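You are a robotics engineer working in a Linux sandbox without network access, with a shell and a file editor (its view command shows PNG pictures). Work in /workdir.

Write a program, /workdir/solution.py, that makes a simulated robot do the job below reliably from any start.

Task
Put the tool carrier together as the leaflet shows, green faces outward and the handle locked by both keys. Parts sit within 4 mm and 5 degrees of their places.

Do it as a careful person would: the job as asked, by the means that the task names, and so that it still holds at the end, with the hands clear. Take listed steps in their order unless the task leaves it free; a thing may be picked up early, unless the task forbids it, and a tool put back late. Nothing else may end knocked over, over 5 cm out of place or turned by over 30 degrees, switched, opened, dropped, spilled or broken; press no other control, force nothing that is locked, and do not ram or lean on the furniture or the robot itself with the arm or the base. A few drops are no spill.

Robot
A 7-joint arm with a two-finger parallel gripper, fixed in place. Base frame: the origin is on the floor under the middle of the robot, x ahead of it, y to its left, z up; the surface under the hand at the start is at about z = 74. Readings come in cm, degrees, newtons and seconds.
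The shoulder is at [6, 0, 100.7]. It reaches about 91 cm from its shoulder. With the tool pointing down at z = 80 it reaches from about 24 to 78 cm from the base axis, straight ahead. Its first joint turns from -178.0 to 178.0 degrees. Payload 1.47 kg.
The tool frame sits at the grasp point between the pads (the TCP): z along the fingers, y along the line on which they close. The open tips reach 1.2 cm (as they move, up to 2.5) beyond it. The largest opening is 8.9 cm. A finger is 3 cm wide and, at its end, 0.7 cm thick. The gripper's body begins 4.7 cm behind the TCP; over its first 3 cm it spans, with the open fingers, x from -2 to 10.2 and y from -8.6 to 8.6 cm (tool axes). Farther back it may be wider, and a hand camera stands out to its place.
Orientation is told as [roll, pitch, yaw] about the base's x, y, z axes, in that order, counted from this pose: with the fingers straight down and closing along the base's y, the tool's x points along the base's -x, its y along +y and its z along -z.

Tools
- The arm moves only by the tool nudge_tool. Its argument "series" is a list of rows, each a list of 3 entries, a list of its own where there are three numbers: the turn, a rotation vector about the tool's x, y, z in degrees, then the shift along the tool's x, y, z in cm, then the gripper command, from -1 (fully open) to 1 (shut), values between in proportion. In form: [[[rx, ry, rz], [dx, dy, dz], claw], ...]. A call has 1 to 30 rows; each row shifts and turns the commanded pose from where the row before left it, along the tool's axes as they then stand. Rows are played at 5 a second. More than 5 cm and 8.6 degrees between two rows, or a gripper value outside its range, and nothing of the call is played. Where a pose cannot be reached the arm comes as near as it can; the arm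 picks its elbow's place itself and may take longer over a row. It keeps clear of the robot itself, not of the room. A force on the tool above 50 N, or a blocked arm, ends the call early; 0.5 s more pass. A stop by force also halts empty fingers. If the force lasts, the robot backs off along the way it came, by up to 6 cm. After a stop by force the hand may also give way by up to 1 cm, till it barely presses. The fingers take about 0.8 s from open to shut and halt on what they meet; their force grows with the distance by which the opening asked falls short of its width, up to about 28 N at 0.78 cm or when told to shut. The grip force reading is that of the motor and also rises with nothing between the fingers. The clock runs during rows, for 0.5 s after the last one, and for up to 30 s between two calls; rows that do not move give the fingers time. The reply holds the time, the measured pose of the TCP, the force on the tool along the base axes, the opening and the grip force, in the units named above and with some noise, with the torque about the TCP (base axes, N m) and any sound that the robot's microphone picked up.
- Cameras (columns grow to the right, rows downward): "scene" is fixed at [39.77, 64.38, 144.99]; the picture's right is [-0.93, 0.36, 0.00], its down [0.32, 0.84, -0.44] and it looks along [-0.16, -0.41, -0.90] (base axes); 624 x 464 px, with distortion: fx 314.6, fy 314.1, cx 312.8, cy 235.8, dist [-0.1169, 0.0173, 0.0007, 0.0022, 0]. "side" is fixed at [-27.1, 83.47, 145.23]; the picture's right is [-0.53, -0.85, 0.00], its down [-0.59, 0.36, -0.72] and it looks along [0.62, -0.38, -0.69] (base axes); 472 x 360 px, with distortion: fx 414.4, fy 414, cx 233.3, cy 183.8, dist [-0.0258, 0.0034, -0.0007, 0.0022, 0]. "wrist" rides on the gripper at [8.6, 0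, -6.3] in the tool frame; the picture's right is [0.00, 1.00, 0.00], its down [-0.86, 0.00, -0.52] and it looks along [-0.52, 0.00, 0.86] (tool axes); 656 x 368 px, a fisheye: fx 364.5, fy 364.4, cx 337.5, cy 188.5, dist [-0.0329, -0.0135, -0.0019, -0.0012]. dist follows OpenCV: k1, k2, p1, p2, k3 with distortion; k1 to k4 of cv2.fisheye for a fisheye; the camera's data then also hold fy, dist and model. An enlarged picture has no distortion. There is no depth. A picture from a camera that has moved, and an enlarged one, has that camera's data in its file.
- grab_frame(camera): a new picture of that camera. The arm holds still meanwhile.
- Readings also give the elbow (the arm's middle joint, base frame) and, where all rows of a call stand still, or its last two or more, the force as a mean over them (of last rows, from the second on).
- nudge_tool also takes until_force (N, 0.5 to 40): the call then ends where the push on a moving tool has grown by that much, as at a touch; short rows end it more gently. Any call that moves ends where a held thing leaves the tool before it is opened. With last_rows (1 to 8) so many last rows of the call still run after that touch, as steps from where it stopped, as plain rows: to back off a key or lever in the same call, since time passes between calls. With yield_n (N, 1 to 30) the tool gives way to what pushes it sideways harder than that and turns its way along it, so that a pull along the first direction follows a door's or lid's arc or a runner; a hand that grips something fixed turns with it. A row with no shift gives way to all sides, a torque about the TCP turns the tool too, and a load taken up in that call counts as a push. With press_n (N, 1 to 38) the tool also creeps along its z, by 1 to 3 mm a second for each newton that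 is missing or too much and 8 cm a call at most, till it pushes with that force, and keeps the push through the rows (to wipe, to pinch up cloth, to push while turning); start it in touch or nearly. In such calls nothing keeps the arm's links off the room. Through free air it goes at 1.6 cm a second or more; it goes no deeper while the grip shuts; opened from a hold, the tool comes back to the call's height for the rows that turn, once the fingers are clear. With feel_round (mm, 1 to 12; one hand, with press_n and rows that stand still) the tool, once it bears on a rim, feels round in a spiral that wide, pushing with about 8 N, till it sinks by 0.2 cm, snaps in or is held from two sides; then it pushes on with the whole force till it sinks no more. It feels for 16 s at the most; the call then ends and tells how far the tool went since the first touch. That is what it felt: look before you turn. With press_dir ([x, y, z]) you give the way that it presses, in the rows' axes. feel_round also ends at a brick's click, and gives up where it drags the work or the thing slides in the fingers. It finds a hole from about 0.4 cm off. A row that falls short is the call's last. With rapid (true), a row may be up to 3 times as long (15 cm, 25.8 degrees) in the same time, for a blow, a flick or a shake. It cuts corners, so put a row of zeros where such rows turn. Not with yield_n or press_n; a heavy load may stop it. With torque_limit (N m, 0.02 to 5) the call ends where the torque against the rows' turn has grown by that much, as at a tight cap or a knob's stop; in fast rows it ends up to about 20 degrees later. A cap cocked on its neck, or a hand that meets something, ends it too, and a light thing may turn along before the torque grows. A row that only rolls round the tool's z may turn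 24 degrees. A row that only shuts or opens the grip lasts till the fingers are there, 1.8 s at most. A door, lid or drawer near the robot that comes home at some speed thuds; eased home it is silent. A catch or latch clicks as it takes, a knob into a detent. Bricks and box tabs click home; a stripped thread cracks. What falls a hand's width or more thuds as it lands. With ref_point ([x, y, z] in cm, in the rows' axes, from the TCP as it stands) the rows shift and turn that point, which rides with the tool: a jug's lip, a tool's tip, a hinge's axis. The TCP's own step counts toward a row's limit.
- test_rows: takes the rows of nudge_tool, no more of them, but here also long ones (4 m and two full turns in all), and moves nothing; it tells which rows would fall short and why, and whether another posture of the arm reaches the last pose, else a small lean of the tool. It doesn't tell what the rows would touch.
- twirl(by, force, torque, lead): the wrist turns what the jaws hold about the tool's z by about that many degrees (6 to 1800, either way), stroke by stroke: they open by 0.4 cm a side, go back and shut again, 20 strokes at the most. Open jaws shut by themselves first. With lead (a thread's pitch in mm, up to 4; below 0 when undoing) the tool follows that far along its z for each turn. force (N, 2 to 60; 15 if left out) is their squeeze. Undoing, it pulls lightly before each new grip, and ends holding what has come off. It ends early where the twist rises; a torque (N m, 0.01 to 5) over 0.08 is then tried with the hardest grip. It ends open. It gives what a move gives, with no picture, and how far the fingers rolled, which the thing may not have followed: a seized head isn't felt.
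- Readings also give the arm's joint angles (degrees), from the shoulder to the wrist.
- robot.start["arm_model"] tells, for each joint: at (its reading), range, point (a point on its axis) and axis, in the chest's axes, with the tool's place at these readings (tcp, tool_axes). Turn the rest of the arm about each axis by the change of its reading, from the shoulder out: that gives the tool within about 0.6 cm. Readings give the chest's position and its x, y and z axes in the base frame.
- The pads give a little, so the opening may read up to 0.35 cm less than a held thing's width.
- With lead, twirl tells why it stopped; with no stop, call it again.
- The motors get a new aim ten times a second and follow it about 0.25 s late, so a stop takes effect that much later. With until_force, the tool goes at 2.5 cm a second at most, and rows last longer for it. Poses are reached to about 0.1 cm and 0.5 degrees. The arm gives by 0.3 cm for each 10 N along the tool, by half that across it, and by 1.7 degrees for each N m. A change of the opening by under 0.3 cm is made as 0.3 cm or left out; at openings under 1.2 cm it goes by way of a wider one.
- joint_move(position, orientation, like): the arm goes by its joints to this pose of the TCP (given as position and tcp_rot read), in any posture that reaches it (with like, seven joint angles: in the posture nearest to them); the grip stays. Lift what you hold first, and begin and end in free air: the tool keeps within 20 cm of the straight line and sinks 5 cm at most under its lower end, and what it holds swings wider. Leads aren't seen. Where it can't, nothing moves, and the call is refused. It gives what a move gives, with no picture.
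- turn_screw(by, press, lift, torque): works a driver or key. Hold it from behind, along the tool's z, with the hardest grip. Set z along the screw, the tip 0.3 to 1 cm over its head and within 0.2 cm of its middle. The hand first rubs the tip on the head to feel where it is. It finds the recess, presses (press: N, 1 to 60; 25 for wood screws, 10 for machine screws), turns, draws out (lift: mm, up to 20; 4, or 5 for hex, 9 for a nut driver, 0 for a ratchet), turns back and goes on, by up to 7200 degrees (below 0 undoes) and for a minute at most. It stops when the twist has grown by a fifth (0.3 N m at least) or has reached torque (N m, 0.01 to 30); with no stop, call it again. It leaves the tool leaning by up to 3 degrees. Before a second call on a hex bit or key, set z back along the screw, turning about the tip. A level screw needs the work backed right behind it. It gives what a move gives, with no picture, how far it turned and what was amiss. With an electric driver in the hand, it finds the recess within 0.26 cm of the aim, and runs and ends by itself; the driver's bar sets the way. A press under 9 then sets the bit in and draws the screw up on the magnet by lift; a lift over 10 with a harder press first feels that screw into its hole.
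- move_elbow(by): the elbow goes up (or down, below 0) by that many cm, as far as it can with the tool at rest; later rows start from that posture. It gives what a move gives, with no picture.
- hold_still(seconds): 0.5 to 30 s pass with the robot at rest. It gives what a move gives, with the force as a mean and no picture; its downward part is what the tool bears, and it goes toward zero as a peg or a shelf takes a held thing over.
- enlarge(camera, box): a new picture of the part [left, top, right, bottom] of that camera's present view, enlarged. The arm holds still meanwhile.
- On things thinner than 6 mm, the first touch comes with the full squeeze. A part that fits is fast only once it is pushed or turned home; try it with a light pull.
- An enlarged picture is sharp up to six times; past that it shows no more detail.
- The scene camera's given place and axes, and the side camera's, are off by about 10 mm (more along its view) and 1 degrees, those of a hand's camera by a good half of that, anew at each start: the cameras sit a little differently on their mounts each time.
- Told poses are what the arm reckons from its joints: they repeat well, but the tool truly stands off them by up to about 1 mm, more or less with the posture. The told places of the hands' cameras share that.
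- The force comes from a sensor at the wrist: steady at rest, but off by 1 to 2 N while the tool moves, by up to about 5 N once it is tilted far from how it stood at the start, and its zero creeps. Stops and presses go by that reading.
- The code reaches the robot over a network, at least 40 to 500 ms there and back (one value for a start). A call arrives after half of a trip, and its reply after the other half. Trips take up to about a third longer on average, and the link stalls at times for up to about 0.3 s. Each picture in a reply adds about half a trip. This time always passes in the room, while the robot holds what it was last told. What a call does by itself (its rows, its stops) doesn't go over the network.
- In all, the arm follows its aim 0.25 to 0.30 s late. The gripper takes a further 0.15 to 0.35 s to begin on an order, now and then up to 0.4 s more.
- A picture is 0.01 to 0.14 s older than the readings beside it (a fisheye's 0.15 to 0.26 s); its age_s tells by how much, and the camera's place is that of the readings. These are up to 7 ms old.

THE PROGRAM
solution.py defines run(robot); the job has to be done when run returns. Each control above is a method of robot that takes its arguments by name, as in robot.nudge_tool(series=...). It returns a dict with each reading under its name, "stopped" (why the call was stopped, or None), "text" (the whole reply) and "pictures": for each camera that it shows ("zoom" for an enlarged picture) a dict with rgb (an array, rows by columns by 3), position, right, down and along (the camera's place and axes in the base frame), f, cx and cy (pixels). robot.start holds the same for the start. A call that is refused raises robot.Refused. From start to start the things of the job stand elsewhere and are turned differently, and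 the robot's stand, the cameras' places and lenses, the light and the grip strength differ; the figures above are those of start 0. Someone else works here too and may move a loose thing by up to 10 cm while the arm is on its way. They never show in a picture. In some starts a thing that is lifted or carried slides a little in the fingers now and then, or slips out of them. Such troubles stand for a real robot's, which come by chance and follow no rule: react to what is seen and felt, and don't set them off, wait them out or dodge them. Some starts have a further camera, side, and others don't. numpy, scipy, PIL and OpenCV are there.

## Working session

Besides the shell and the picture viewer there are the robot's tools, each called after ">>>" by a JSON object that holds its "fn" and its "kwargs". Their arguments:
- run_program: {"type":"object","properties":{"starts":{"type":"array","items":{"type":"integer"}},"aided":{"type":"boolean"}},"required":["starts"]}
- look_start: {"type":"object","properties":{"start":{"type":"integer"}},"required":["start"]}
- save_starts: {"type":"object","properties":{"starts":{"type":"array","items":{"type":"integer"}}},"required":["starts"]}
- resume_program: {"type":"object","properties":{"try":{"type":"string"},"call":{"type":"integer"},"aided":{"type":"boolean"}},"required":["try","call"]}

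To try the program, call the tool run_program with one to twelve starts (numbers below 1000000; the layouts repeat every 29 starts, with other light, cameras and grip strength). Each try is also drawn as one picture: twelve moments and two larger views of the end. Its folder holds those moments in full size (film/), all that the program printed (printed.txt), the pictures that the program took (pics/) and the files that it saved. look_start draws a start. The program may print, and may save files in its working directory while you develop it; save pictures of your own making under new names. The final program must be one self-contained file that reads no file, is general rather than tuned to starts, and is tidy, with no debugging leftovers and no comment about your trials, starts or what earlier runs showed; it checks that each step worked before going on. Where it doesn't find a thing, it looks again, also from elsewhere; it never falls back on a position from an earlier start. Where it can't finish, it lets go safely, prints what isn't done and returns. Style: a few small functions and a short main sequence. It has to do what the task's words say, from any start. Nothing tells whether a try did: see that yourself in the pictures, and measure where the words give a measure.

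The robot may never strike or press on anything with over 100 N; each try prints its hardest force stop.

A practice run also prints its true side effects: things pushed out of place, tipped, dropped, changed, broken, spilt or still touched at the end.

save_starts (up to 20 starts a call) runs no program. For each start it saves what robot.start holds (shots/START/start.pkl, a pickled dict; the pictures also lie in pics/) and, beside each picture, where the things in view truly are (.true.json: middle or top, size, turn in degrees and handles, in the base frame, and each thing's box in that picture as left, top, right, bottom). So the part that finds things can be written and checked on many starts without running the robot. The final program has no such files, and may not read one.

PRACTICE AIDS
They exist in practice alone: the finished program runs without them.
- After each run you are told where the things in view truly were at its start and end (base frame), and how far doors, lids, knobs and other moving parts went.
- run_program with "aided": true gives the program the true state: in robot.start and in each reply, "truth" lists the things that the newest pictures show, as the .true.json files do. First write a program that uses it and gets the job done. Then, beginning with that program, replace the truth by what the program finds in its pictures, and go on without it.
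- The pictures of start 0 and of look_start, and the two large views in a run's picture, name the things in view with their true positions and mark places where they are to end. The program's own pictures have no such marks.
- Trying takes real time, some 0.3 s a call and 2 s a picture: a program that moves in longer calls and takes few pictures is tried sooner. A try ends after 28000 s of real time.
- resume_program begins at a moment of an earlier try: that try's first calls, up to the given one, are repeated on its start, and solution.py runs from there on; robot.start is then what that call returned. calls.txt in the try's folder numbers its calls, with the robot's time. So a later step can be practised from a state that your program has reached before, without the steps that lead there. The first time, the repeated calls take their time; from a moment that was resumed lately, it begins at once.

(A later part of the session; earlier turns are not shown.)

>>> {"fn": "run_program", "kwargs": {"starts": [2]}}

```text
start 2: the program ran to its end; ended at 33 s after 33 calls; force stops 0; side effects: none; picture: runs/005_start2/film.png
truly, at the start (base frame, cm): carrier end middle [52.5, 21.4, 81.5], turned -120.0 degrees; carrier end middle [46.6, -13.6, 81.5], turned -169.0 degrees; floor slat middle [34.5, -9.8, 74.7], turned 37.0 degrees; floor slat middle [50.0, 6.2, 74.7], turned 86.0 degrees; floor slat middle [43.6, -25.1, 74.7], turned 7.0 degrees; carrier side middle [41.2, 30.9, 77.2], turned -9.0 degrees; carrier divider middle [34.0, 10.3, 76.4], turned 5.0 degrees; handle key middle [34.8, 1.6, 77.3], turned 5.0 degrees; carrier side middle [46.4, 39.2, 77.2], turned -164.0 degrees; carrier divider middle [38.7, 10.8, 76.4], turned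 5.0 degrees; handle key middle [39.6, 2.0, 77.3], turned 5.0 degrees; bit holder middle [61.5, 7.4, 74.8], turned 78.0 degrees; handle bar middle [42.6, 46.1, 75.1], turned 177.0 degrees; slotted stand middle [36.6, 8.2, 74.9], turned -85.0 degrees; carrier leaflet middle [77.4, 17.2, 87.3], turned -86.0 degrees
truly, at the end (base frame, cm): carrier end middle [52.5, 21.4, 81.5], turned -120.0 degrees; carrier end middle [46.6, -13.6, 81.5], turned -169.0 degrees; floor slat middle [34.5, -9.8, 74.7], turned 37.0 degrees; floor slat middle [50.0, 6.2, 74.7], turned 86.0 degrees; floor slat middle [43.6, -25.1, 74.7], turned 7.0 degrees; carrier side middle [41.2, 30.9, 77.2], turned -9.0 degrees; carrier divider middle [34.0, 10.3, 76.4], turned 5.0 degrees; handle key middle [34.8, 1.6, 77.3], turned 5.0 degrees; carrier side middle [46.4, 39.2, 77.2], turned -164.0 degrees; carrier divider middle [38.7, 10.8, 76.4], turned 5.0 degrees; handle key middle [39.6, 2.0, 77.3], turned 5.0 degrees; bit holder middle [61.5, 7.4, 74.8], turned 78.0 degrees; handle bar middle [42.6, 46.1, 75.1], turned 177.0 degrees; slotted stand middle [36.6, 8.2, 74.9], turned -85.0 degrees; carrier leaflet middle [77.4, 17.2, 87.3], turned -86.0 degrees
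dict_keys(['stopped', 'text', 'time', 'position', 'tcp_rot', 'ft_force', 'mean force', 'torque', 'opening', 'grasp_force', 'joint angles', 'elbow', "joints allow a turn about the tool's z of", 'chest position', 'chest axes', 'pictures'])
zero 6.2 [45.0, 5.0, 104.96] [-0.1, 0.0, 0.1] [0.2, 0.4, 0.1] 8.87 0.1 None [] 3.1
zero 7.0 [45.0, 5.0, 104.96] [-0.1, 0.0, 0.1] [0.2, 0.4, 0.1] 8.87 0.0 None [] 3.4
zero 7.9 [45.0, 5.0, 104.96] [-0.1, 0.0, 0.1] [0.2, 0.2, 0.0] 8.87 0.0 None [] 3.8
small 8.7 [45.0, 5.0, 104.96] [-0.1, 0.0, 0.1] [0.1, 0.2, -0.1] 8.87 0.0 None [] 4.1
small 9.5 [44.9, 5.05, 104.95] [-0.1, 0.0, 0.1] [0.1, 0.2, 0.0] 8.87 0.1 None [] 4.4
small 10.3 [44.9, 5.05, 104.94] [-0.1, 0.0, 0.1] [0.1, 0.3, 0.0] 8.87 0.0 None [] 4.8
y12 11.5 [44.84, 17.05, 105.0] [-0.2, 0.0, 0.1] [0.1, 0.0, 0.2] 8.87 0.0 None [] 5.3
hold 13.1 [44.83, 17.0, 104.98] [-0.1, 0.0, 0.1] [0.3, 0.1, 0.2] 8.87 0.0 None [] 6.3
y-12 14.3 [44.83, 5.04, 104.97] [0.1, 0.0, 0.2] [0.5, 0.3, -0.1] 8.87 0.1 None [] 6.9
hold 15.9 [44.84, 5.03, 104.99] [-0.1, 0.0, 0.1] [0.3, 0.3, 0.1] 8.87 0.1 None [] 7.5
rz80 17.3 [44.85, 5.05, 105.02] [-0.1, 0.0, -80.2] [0.2, 0.2, 0.2] 8.87 0.1 None [] 8.1
hold 18.9 [44.85, 5.02, 105.03] [-0.1, 0.0, -79.9] [0.2, 0.3, 0.1] 8.87 0.1 None [] 9.1
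rz-80 21.6 [38.15, 11.36, 104.97] [0.0, -0.1, 0.0] [0.2, 0.1, -0.1] 8.87 0.0 None [] 10.1
hold 23.1 [38.18, 11.36, 104.98] [0.0, 0.0, -0.2] [0.3, 0.1, 0.0] 8.87 0.1 None [] 10.8
claw-0.5 24.6 [38.18, 11.36, 104.99] [0.0, 0.0, -0.2] [0.3, 0.0, 0.0] 6.68 0.1 None [] 11.8
claw0 26.1 [38.18, 11.36, 104.99] [0.0, 0.0, -0.2] [0.3, 0.1, 0.0] 4.49 0.2 None [] 14.1
claw0.25 27.5 [38.18, 11.36, 104.99] [0.0, 0.0, -0.2] [0.2, -0.1, 0.0] 3.28 0.0 None [] 15.8
claw0.5 28.8 [38.18, 11.36, 104.99] [0.0, 0.0, -0.2] [0.2, 0.0, 0.1] 2.19 0.0 None [] 17.5
claw0.7 30.2 [38.18, 11.36, 104.99] [0.0, 0.0, -0.2] [0.3, 0.1, -0.1] 1.28 0.1 None [] 19.7
claw0.8 31.3 [38.18, 11.36, 104.99] [0.0, 0.0, -0.2] [0.4, 0.1, -0.1] 0.8 0.1 None [] 21.6
claw1 32.8 [38.19, 11.36, 104.99] [0.0, 0.0, -0.2] [0.3, 0.0, -0.1] 0.0 22.8 None [] 23.5
{'stopped': None, 'text': 'would fall short: row 1 (row 1: the arm is stretched; short by 12.9 cm and 0.0 degrees; no clear posture reaches the last pose from here)', 'would fall short': 'row 1 (row 1: the arm is stretched; short by 12.9 cm and 0.0 degrees; no clear posture reaches the last pose from here)', 'pictures': {}}
{'stopped': None, 'text': 'every row is in reach', 'every row is in reach': '', 'pictures': {}}
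```

```bash
cd /workdir; head -22 runs/005_start2/printed.txt; cd runs/005_start2/pics; ls; python3 -c "
import cv2,glob,numpy as np
f=sorted(glob.glob('*wrist.png'))
ims=[cv2.imread(x) for x in f]
cv2.imwrite('/workdir/tmp/a.png',np.vstack([np.hstack(ims[i:i+2]) for i in range(0,8,2)]))"
```

```text
['Refused', 'start']
jm 2.2 [45.02, 5.06, 105.05] [-0.1, 0.0, 0.1] [0.1, 0.4, 0.0] 8.87 0.1 None [] 1.0
hold 3.8 [45.02, 5.08, 105.04] [-0.1, 0.0, 0.1] [0.1, 0.3, -0.1] 8.87 0.1 None [] 1.6
zero 5.4 [45.0, 5.0, 104.96] [-0.1, 0.0, 0.1] [0.2, 0.2, 0.0] 8.87 0.0 None [] 2.2
time: 5.4
position: [45.0, 5.0, 104.96]
tcp_rot: [-0.1, 0.0, 0.1]
ft_force: [0.2, 0.2, 0.0]
mean force: [0.18, 0.27, 0.03]
torque: [-0.03, 0.03, 0.01]
opening: 8.87
grasp_force: 0.0
joint angles: [45.6, -20.3, -32.3, 120.2, -11.0, 77.4, -162.8]
elbow: [3.79, -6.31, 129.7]
joints allow a turn about the tool's z of: [350.0, -60.0]
chest position: [0.01, -0.02, 100.69]
chest axes: [[1.0, 0.0, 0.0], [0.0, 1.0, 0.0], [0.0, 0.0, 1.0]] dict_keys(['stopped', 'text', 'time', 'position', 'tcp_rot', 'ft_force', 'mean force', 'torque', 'opening', 'grasp_force', 'joint angles', 'elbow', "joints allow a turn about the tool's z of", 'chest position', 'chest axes', 'pictures'])
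zero 6.2 [45.0, 5.0, 104.96] [-0.1, 0.0, 0.1] [0.2, 0.4, 0.1] 8.87 0.1 None [] 3.1
zero 7.0 [45.0, 5.0, 104.96] [-0.1, 0.0, 0.1] [0.2, 0.4, 0.1] 8.87 0.0 None [] 3.4
zero 7.9 [45.0, 5.0, 104.96] [-0.1, 0.0, 0.1] [0.2, 0.2, 0.0] 8.87 0.0 None [] 3.8
small 8.7 [45.0, 5.0, 104.96] [-0.1, 0.0, 0.1] [0.1, 0.2, -0.1] 8.87 0.0 None [] 4.1
small 9.5 [44.9, 5.05, 104.95] [-0.1, 0.0, 0.1] [0.1, 0.2, 0.0] 8.87 0.1 None [] 4.4
000_scene.json
000_scene.png
000_side.json
000_side.png
000_wrist.json
000_wrist.png
023_wrist.json
023_wrist.png
025_wrist.json
025_wrist.png
027_wrist.json
027_wrist.png
030_wrist.json
030_wrist.png
032_wrist.json
032_wrist.png
034_wrist.json
034_wrist.png
036_wrist.json
036_wrist.png
```

View /workdir/tmp/a.png

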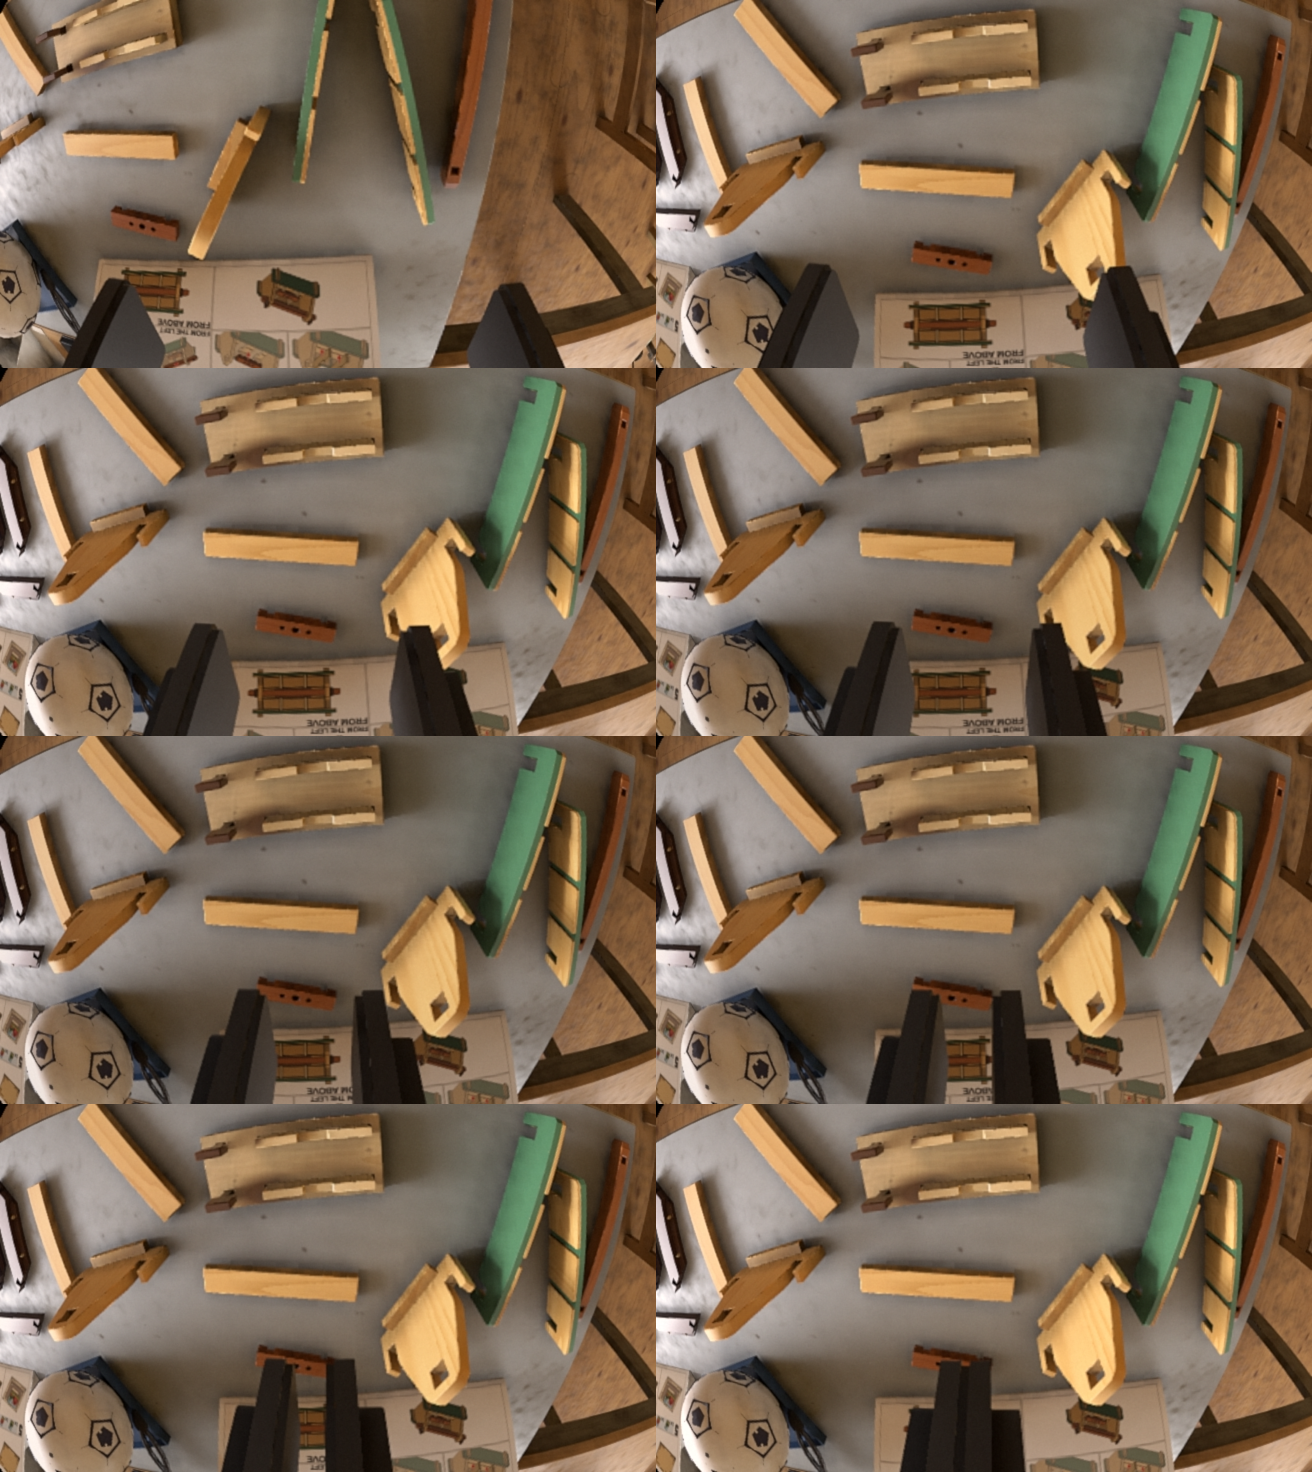

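```bash
cd /workdir; cat > solution.py <<'EOF'
import numpy as np, cv2, time, pickle
from scipy.spatial.transform import Rotation as Rot
R0=np.array([[-1,0,0],[0,1,0],[0,0,-1.]])
def rot_of(r): return Rot.from_euler('xyz',r,degrees=True).as_matrix()@R0
def eul(R): return Rot.from_matrix(R@R0.T).as_euler('xyz',degrees=True)
CAM=np.array([8.6,0,-6.3]); AL=np.array([-0.5168,0,0.8561]); DN=np.array([-0.8561,0,-0.5168]); RT=np.array([0,1.,0])
def run(robot):
    tr={}
    for t in robot.start['truth']: tr.setdefault(t['name'],[]).append(t)
    out=[]
    def view(tag,c,yaw,pitch,z,half):
        R=Rot.from_euler('z',yaw,degrees=True).as_matrix()@Rot.from_euler('y',pitch,degrees=True).as_matrix()@R0
        d=R@(AL-0.12*DN); c=np.array(c,float)
        camz=z+(R@CAM)[2]; s=(c[2]-camz)/d[2]; cam=c-s*d; p=cam-R@CAM
        try: r=robot.joint_move(position=p.tolist(),orientation=eul(R).tolist())
        except robot.Refused as e:
            print(tag,'refused',p,e); return
        r=robot.hold_still(seconds=0.5)
        h=max(31,364*half/s); u,v=337.5,188.5-0.12*364
        try: q=robot.enlarge(camera='wrist',box=[u-h,v-h,u+h,v+h])
        except robot.Refused as e:
            print(tag,'refused zoom',e); return
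        z=q['pictures']['zoom']
        print(len(out),tag,np.round(p,1),r['position'],r['tcp_rot'],r['stopped'],h,z['f'],z['cx'],z['cy'])
        out.append(dict(tag=tag,pic=z,r={k:v for k,v in r.items() if k!='pictures'},truth=q.get('truth')))
    e=tr['carrier end'][1]
    for dy,pi in ((0,-25),(180,-25),(90,0),(270,0),(40,-10),(220,-10),(0,25)):
        view('end',e['centre'],e['yaw']+dy,pi,99,9.5)
    e=tr['carrier side'][0]
    for dy,pi in ((90,-20),(270,0),(270,20),(0,0),(180,0),(45,0)):
        view('side',e['centre'],e['yaw']+dy,pi,99,12.5)
    e=tr['carrier side'][1]
    for dy,pi in ((90,0),(270,-10),(0,25)):
        view('side2',e['centre'],e['yaw']+dy,pi,99,12.5)
    e=tr['slotted stand'][0]
    for dy,pi in ((90,-25),(270,-10),(0,0),(180,-15),(45,-10),(90,28)):
        view('stand',np.array(e['centre'])+[0,0,2],e['yaw']+dy,pi,98,9.5)
    e=tr['bit holder'][0]
    for dy,pi in ((270,-28),(270,28),(0,0),(180,0)):
        view('bit',e['centre'],e['yaw']+dy,pi,98,6)
    e=tr['handle bar'][0]
    for dy,pi in ((90,-10),(90,28),(180,0),(180,28)):
        view('bar',e['centre'],e['yaw']+dy,pi,98,13.5)
    for dy,pi in ((90,-20),(90,28),(180,0)):
        view('barend',np.array(e['centre'])+[-11,0.6,0],e['yaw']+dy,pi,95,3.5)
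    e=tr['floor slat'][1]
    for dy,pi in ((270,-20),(0,0),(270,28)):
        view('slat',e['centre'],e['yaw']+dy,pi,98,9.5)
    pickle.dump(dict(views=out,truth=robot.start['truth']),open('views.pkl','wb'))
    for box in ([0,0,655,367],[-50,-100,400,350],[100,0,560,20]):
        try:
            z=robot.enlarge(camera='wrist',box=box)['pictures']['zoom']; print(box,z['f'],z['cx'],z['cy'],z['rgb'].shape)
        except robot.Refused as e: print(e)
    for cam in ('scene','side'):
        z=robot.enlarge(camera=cam,box=[150,150,350,350])['pictures']['zoom']; print(z['f'],z['cx'],z['cy'],z['rgb'].shape)
EOF
```

```text
(no output)
```

>>> {"fn": "run_program", "kwargs": {"starts": [2], "aided": true}}

```text
start 2: the program ran to its end; ended at 133 s after 103 calls; force stops 0; side effects: none; picture: runs/006_start2/film.png
truly, at the start (base frame, cm): carrier end middle [52.5, 21.4, 81.5], turned -120.0 degrees; carrier end middle [46.6, -13.6, 81.5], turned -169.0 degrees; floor slat middle [34.5, -9.8, 74.7], turned 37.0 degrees; floor slat middle [50.0, 6.2, 74.7], turned 86.0 degrees; floor slat middle [43.6, -25.1, 74.7], turned 7.0 degrees; carrier side middle [41.2, 30.9, 77.2], turned -9.0 degrees; carrier divider middle [34.0, 10.3, 76.4], turned 5.0 degrees; handle key middle [34.8, 1.6, 77.3], turned 5.0 degrees; carrier side middle [46.4, 39.2, 77.2], turned -164.0 degrees; carrier divider middle [38.7, 10.8, 76.4], turned 5.0 degrees; handle key middle [39.6, 2.0, 77.3], turned 5.0 degrees; bit holder middle [61.5, 7.4, 74.8], turned 78.0 degrees; handle bar middle [42.6, 46.1, 75.1], turned 177.0 degrees; slotted stand middle [36.6, 8.2, 74.9], turned -85.0 degrees; carrier leaflet middle [77.4, 17.2, 87.3], turned -86.0 degrees
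truly, at the end (base frame, cm): carrier end middle [52.5, 21.4, 81.5], turned -120.0 degrees; carrier end middle [46.6, -13.6, 81.5], turned -169.0 degrees; floor slat middle [34.5, -9.8, 74.7], turned 37.0 degrees; floor slat middle [50.0, 6.2, 74.7], turned 86.0 degrees; floor slat middle [43.6, -25.1, 74.7], turned 7.0 degrees; carrier side middle [41.2, 30.9, 77.2], turned -9.0 degrees; carrier divider middle [34.0, 10.3, 76.4], turned 5.0 degrees; handle key middle [34.8, 1.6, 77.3], turned 5.0 degrees; carrier side middle [46.4, 39.2, 77.2], turned -164.0 degrees; carrier divider middle [38.7, 10.8, 76.4], turned 5.0 degrees; handle key middle [39.6, 2.0, 77.3], turned 5.0 degrees; bit holder middle [61.5, 7.4, 74.8], turned 78.0 degrees; handle bar middle [42.6, 46.1, 75.1], turned 177.0 degrees; carrier leaflet middle [77.4, 17.2, 87.3], turned -86.0 degrees; slotted stand middle [36.6, 8.2, 74.9], turned -85.0 degrees; soccer ball middle [70.6, -27.7, 84.2], turned -83.0 degrees
truly, parts that move: third grey pliers jaw turns from 0 (shut) to 28 (open) degrees: 13.1 at the start, 13.1 to 13.1 on the way, 13.1 at the end
umber from 0 to 368
side refused zoom -3.842911032028468 is not a number from 0 to 368
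side2 refused zoom -3.8429110320284963 is not a number from 0 to 368
8 side2 [48.7 31.  99. ] [48.76, 31.02, 98.95] [0.0, -9.7, 106.1] None 142.8396022996502 701.9 327.8 437.6
side2 refused zoom -2.3099268337983574 is not a number from 0 to 368
stand refused [20.19923519  6.76511901 98.        ] it found no way there; nothing moved
9 stand [44.6  8.9 98. ] [44.59, 8.88, 98.0] [0.0, -9.9, -174.8] None 111.50222699879912 959.7 327.8 462.5
10 stand [36.3 11.9 98. ] [36.29, 11.91, 97.99] [-0.1, 0.1, -85.0] None 115.87026014598543 916.6 327.8 458.1
11 stand [37.5 -2.2 98. ] [37.53, -2.23, 98.03] [-0.1, -15.1, 95.2] None 108.01806086438694 997.5 327.8 466.2
12 stand [30.5 13.4 98. ] [30.44, 13.37, 98.04] [0.2, -10.0, -39.9] None 111.50222699879912 959.7 327.8 462.5
13 stand [43.2  8.8 98. ] [43.23, 8.77, 98.04] [0.0, 28.0, 4.9] None 113.20620581590364 942.5 327.8 460.7
14 bit [40.6 11.9 98. ] [40.53, 11.84, 97.97] [-0.1, -27.8, -11.9] None 54.43458219647406 2121.8 327.8 591.9
bit refused [68.12302424  5.99223274 98.        ] it found no way there; nothing moved
15 bit [60.5  2.8 98. ] [60.47, 2.79, 98.02] [-0.1, 0.1, 77.9] None 67.97170657627117 1672.3 327.8 540.8
16 bit [62.5 12.  98. ] [62.46, 12.0, 97.95] [0.0, -0.1, -102.0] None 67.97170657627117 1672.3 327.8 540.8
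bar refused [43.08432165 55.34140753 98.        ] it found no way there; nothing moved
bar refused zoom -7.142151059948816 is not a number from 0 to 368
bar refused zoom -9.687603561643812 is not a number from 0 to 368
bar refused [49.34220366 45.74665608 98.        ] it found no way there; nothing moved
barend refused [32.23174799 58.75446969 95.        ] it found no way there; nothing moved
17 barend [31.3 40.2 95. ] [31.28, 40.11, 95.0] [-0.1, 28.0, -93.1] None 43.404126342729775 2447.2 327.8 629.1
18 barend [28.4 46.9 95. ] [28.36, 46.8, 95.0] [0.2, -0.1, -3.1] None 44.644266564885484 2447.2 327.8 629.6
19 slat [34.7  7.3 98. ] [34.68, 7.24, 98.01] [0.1, -20.1, -3.8] None 94.8927799329005 1159.8 327.8 483.3
20 slat [49.7  1.5 98. ] [49.7, 1.46, 98.0] [-0.2, 0.1, 86.1] None 107.25828135135136 1005.7 327.8 467.1
21 slat [56.8  5.7 98. ] [56.73, 5.73, 97.98] [0.0, 28.0, -4.1] None 105.63619178966923 1023.9 327.8 468.9
[0, 0, 655, 367] 152.9 327.8 327.8 (656, 656, 3)
-50 is not a number from 0 to 656
[100, 0, 560, 20] 378.2 344.0 559.6 (656, 656, 3)
761.7 457.6 196.2 (458, 624, 3)
840.8 206.6 60.1 (357, 472, 3)
```

```bash
cd /workdir; head -14 runs/006_start2/printed.txt; cat > tmp/mont.py <<'EOF'
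import pickle,cv2,numpy as np,sys
def mont(ims,cols,out):
    ims=list(ims)
    while len(ims)%cols: ims.append(ims[0]*0)
    cv2.imwrite(out,np.vstack([np.hstack(ims[i:i+cols]) for i in range(0,len(ims),cols)]))
if __name__=='__main__':
    V=pickle.load(open(sys.argv[1],'rb'))['views']
    ims=[]
    for i in map(int,sys.argv[3:]):
        im=V[i]['pic']['rgb'][:,:,::-1].copy(); cv2.putText(im,str(i),(5,25),0,1,(0,0,255),2); ims.append(im)
    mont(ims,3,sys.argv[2])
EOF
python3 tmp/mont.py runs/006_start2/views.pkl tmp/a.png 0 1 2 3 4 5 6 7 8; python3 tmp/mont.py runs/006_start2/views.pkl tmp/b.png 9 10 11 12 13 14 15 17 18
```

```text
0 end [ 58.7 -11.3  99. ] [58.62, -11.25, 98.98] [0.0, -24.9, -168.9] None 116.07848484230037 914.2 327.8 457.9
1 end [ 34.5 -15.9  99. ] [34.51, -15.95, 98.98] [0.2, -25.1, 10.8] None 116.07848484230041 914.2 327.8 457.9
2 end [ 46.2 -11.5  99. ] [46.2, -11.49, 98.99] [0.0, -0.1, -78.9] None 133.39685411764705 767.9 327.8 443.7
3 end [ 47.  -15.7  99. ] [47.01, -15.65, 99.05] [-0.1, -0.1, 101.2] None 133.39685411764705 767.9 327.8 443.7
4 end [50.1 -9.3 99. ] [50.11, -9.28, 99.03] [-0.1, -10.1, -129.0] None 129.57478393497428 797.1 327.8 446.5
5 end [ 43.1 -17.9  99. ] [43.06, -17.97, 99.01] [0.1, -10.2, 51.2] None 129.5747839349743 797.1 327.8 446.5
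6 end [ 41.2 -14.6  99. ] [41.22, -14.64, 99.03] [-0.1, 24.8, -169.0] None 129.730233500895 796.3 327.8 446.1
7 side [39.  17.1 99. ] [39.0, 17.12, 99.04] [-0.1, -20.2, 81.2] None 132.41736652149763 775.2 327.8 444.2
side refused zoom -3.8429110320284963 is not a number from 0 to 368
side refused zoom -4.222827991478567 is not a number from 0 to 368
side refused zoom -3.8429110320284963 is not a number from 0 to 368
side refused zoom -3.8429110320284963 is not a number from 0 to 368
side refused zoom -3.842911032028468 is not a number from 0 to 368
side2 refused zoom -3.8429110320284963 is not a number from 0 to 368
```

View /workdir/tmp/a.png

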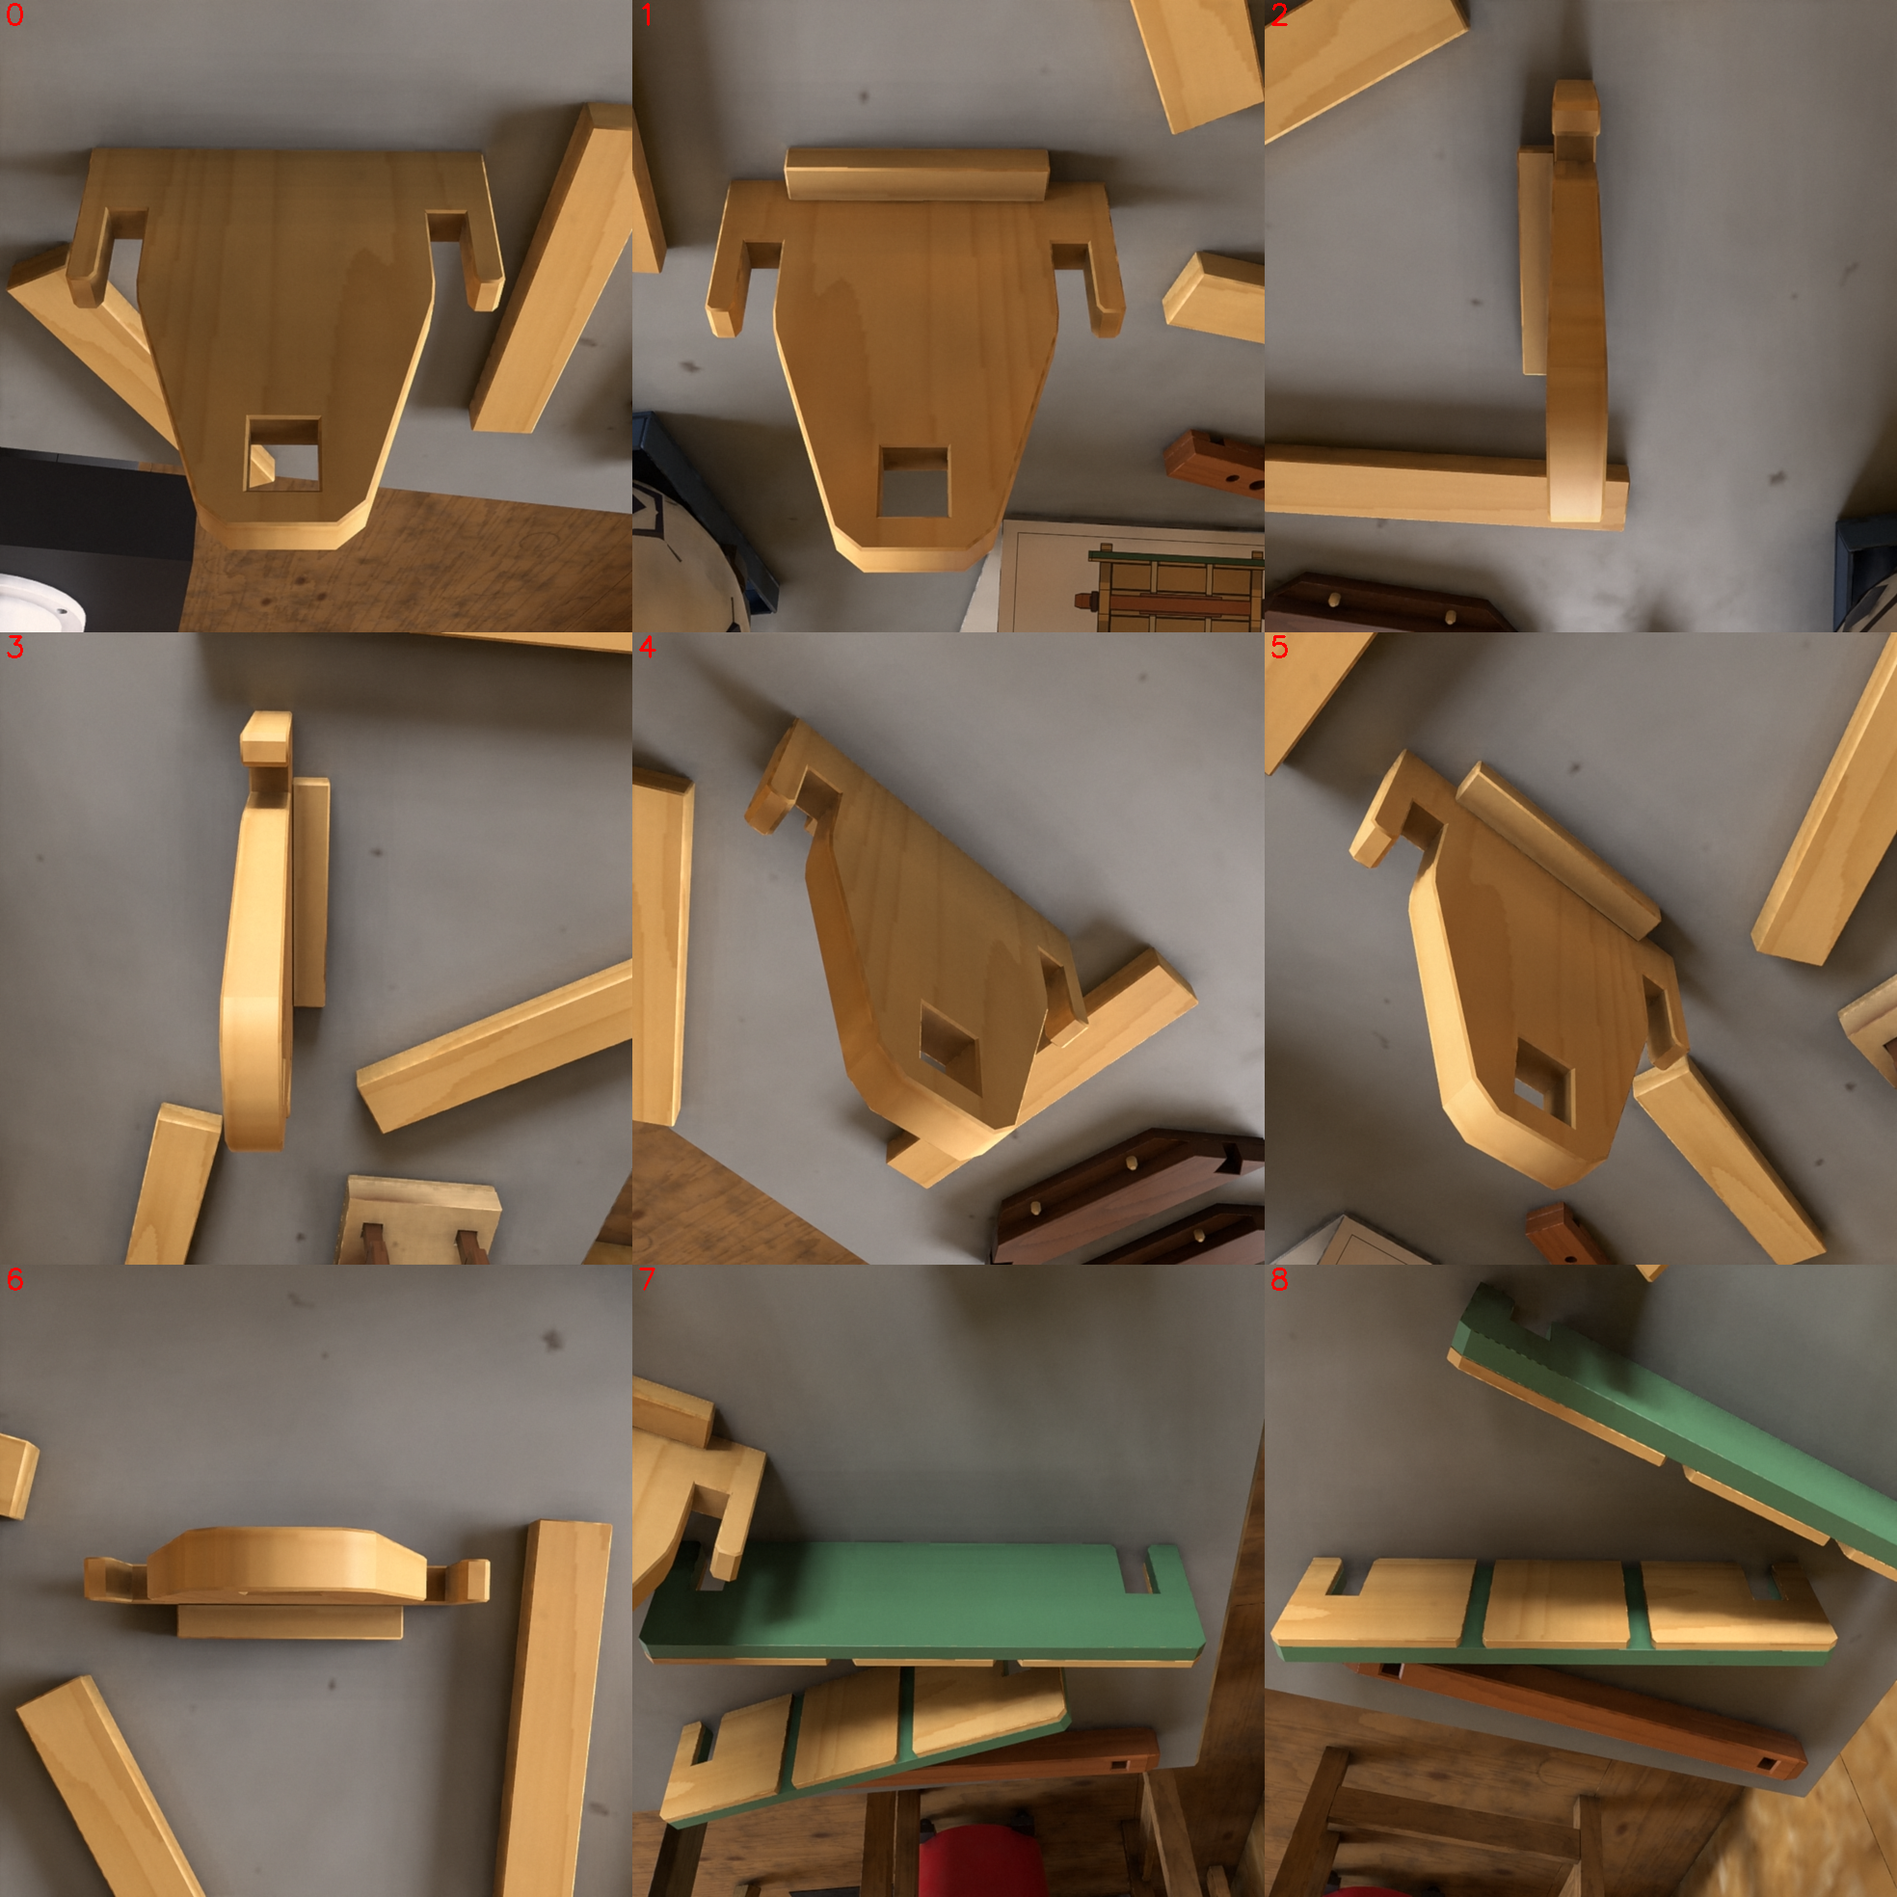

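View /workdir/tmp/b.png

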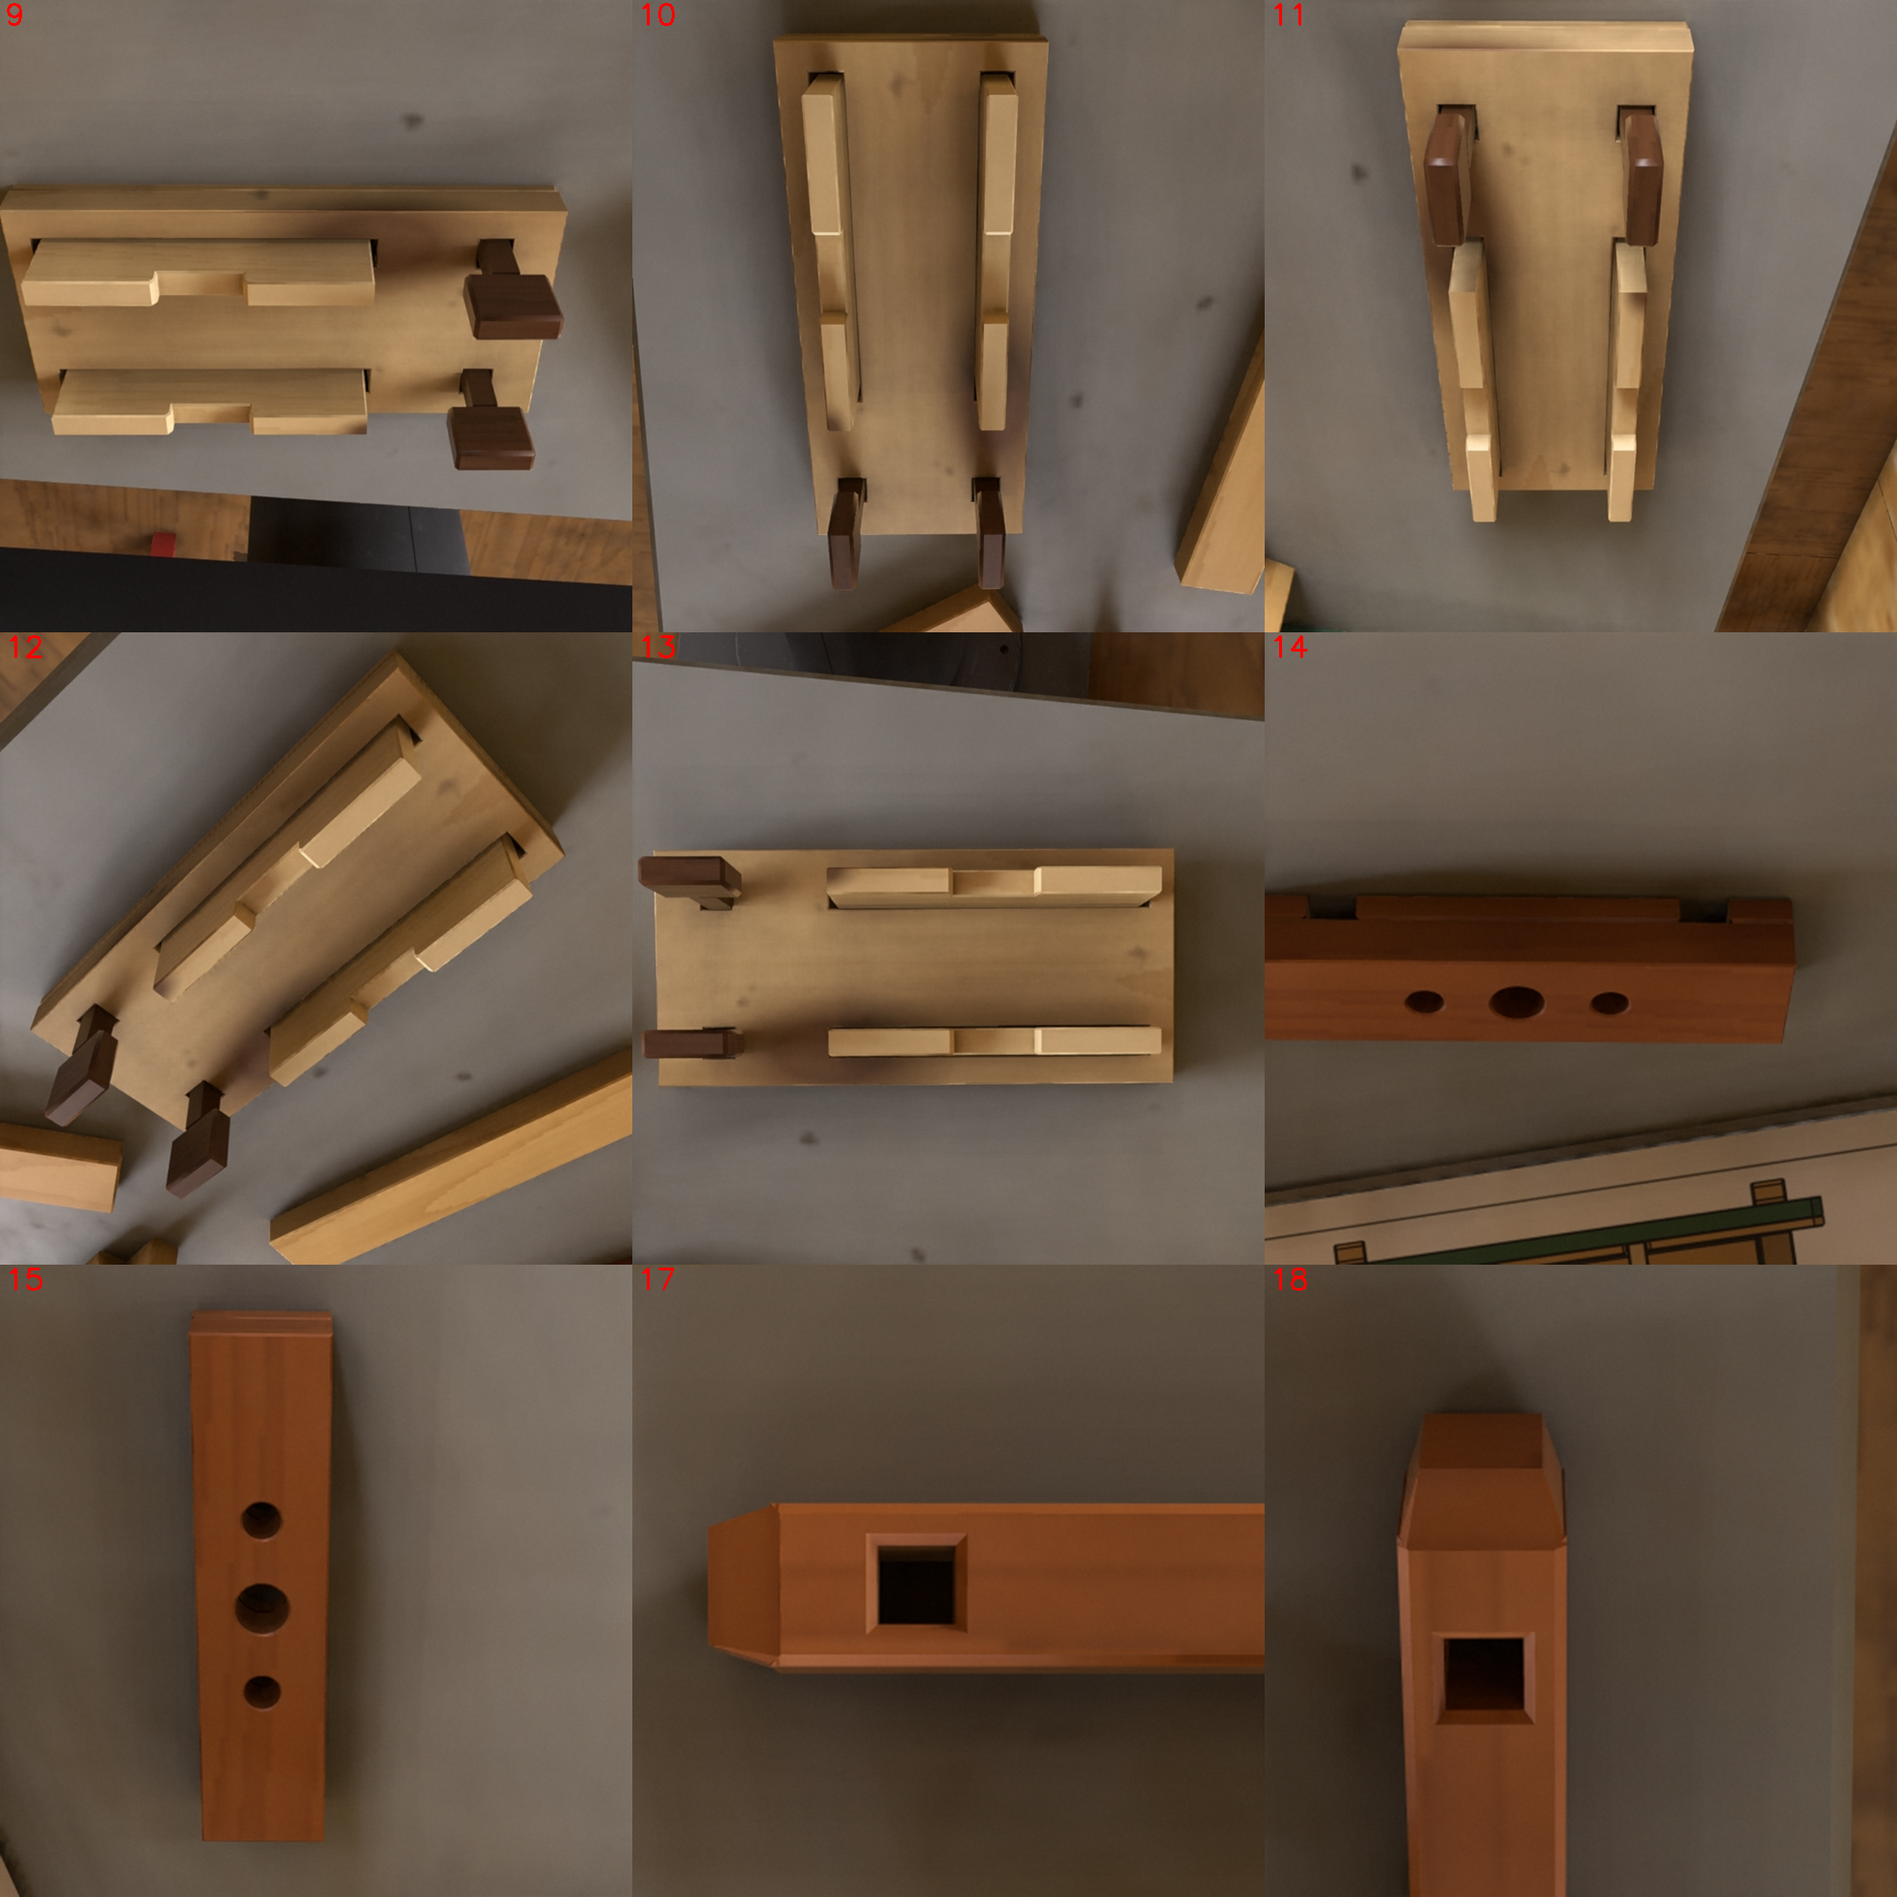

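```bash
mkdir -p /workdir/dev; cd /workdir/dev; cat > geo0.py <<'EOF'
import numpy as np, cv2, pickle
from scipy.spatial.transform import Rotation as Rot
from scipy.optimize import least_squares
def pose(p=(0,0,0),yaw=0.):
    T=np.eye(4); T[:3,:3]=Rot.from_euler('z',yaw,degrees=True).as_matrix(); T[:3,3]=p; return T
def twist(v):
    T=np.eye(4); T[:3,:3]=Rot.from_rotvec(v[3:],degrees=True).as_matrix(); T[:3,3]=v[:3]; return T
def app(T,P): return P@T[:3,:3].T+T[:3,3]
def told(p):
    T=np.eye(4); T[:3,:3]=Rot.from_matrix(np.stack([p['right'],p['down'],p['along']],1)).as_matrix(); T[:3,3]=p['position']; return T
def proj(p,C,P):
    q=app(np.linalg.inv(C),P); return q[...,:2]/q[...,2:]*p['f']+[p['cx'],p['cy']]
def rectify(p,C,T,ax,val,ur,vr,S=50):
    us=np.arange(ur[0],ur[1],1/S); vs=np.arange(vr[1],vr[0],-1/S)
    U,V=np.meshgrid(us,vs); P=np.zeros(U.shape+(3,)); o=[i for i in range(3) if i!=ax]
    P[...,ax]=val; P[...,o[0]]=U; P[...,o[1]]=V
    uv=proj(p,C,app(T,P)).astype(np.float32)
    im=cv2.remap(p['rgb'][:,:,::-1].copy(),uv[...,0],uv[...,1],cv2.INTER_CUBIC)
    im=np.clip(im*1.25,0,255).astype(np.uint8)
    ov=im.copy()
    for u in np.arange(np.ceil(ur[0]),ur[1]):
        x=int(round((u-ur[0])*S)); cv2.line(ov,(x,0),(x,im.shape[0]),(255,255,0),1); cv2.putText(im,'%g'%u,(x+2,12),0,0.4,(255,255,255))
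    for v in np.arange(np.ceil(vr[0]),vr[1]):
        y=int(round((vr[1]-v)*S)); cv2.line(ov,(0,y),(im.shape[1],y),(255,255,0),1); cv2.putText(im,'%g'%v,(2,y-2),0,0.4,(255,255,255))
    return cv2.addWeighted(im,0.7,ov,0.3,0)
EOF
cat > cal0.py <<'EOF'
from geo0 import *
D=pickle.load(open('../runs/006_start2/views.pkl','rb')); V=D['views']
k=1968/1932
# hand-picked corners for a first rough calibration
def px(i,x,y,col,row): return i,np.array([x*k-656*col,y*k-656*row])
Ts=pose([36.6,8.2,74],-85); Te=pose([46.6,-13.6,74],-169)
obs=[(px(10,788,40,1,0),Ts,[-8.4,-3.8,1.9]),(px(10,1068,42,1,0),Ts,[-8.4,3.8,1.9]),(px(10,833,545,1,0),Ts,[8.4,-3.8,1.9]),(px(10,1040,543,1,0),Ts,[8.4,3.8,1.9]),
(px(11,1424,50,2,0),Ts,[8.4,3.8,1.9]),(px(11,1725,52,2,0),Ts,[8.4,-3.8,1.9]),(px(11,1480,498,2,0),Ts,[-8.4,3.8,1.9]),(px(11,1684,498,2,0),Ts,[-8.4,-3.8,1.9]),
(px(13,667,867,1,1),Ts,[8.4,-3.8,1.9]),(px(13,1196,865,1,1),Ts,[-8.4,-3.8,1.9]),(px(13,671,1105,1,1),Ts,[8.4,3.8,1.9]),(px(13,1195,1102,1,1),Ts,[-8.4,3.8,1.9]),
(px(0,95,151,0,0),Te,[-1.4,-6.8,0]),(px(0,492,154,0,0),Te,[-1.4,6.8,0])]
def res(x):
    return np.concatenate([proj(V[i]['pic'],told(V[i]['pic'])@twist(x),app(T,np.array(P)))-uv for (i,uv),T,P in obs])
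s=least_squares(res,np.zeros(6)); print(s.x, np.round(res(s.x),1))
X=twist(s.x); np.save('X0.npy',X)
C=lambda i: told(V[i]['pic'])@X
cv2.imwrite('../tmp/a.png',np.hstack([rectify(V[0]['pic'],C(0),Te,0,-1.4,(-7.5,7.5),(-0.5,15.5),60),rectify(V[1]['pic'],C(1),Te,0,0.2,(-7.5,7.5),(-0.5,15.5),60)]))
EOF
python3 cal0.py
```

```text
[0.71890213 0.0213149  2.12429487 0.56469595 0.59214467 0.01373812] [-1.5 -3.5 -0.  -4.2 -2.2 -4.4 -1.  -2.6 -0.5  4.3  0.2  4.7 -0.1  2.6
 -1.2  3.1  3.5 -2.6  4.5 -0.2  3.2 -0.6  3.   1.6 -3.7  1.1 -5.  -0.3]
```

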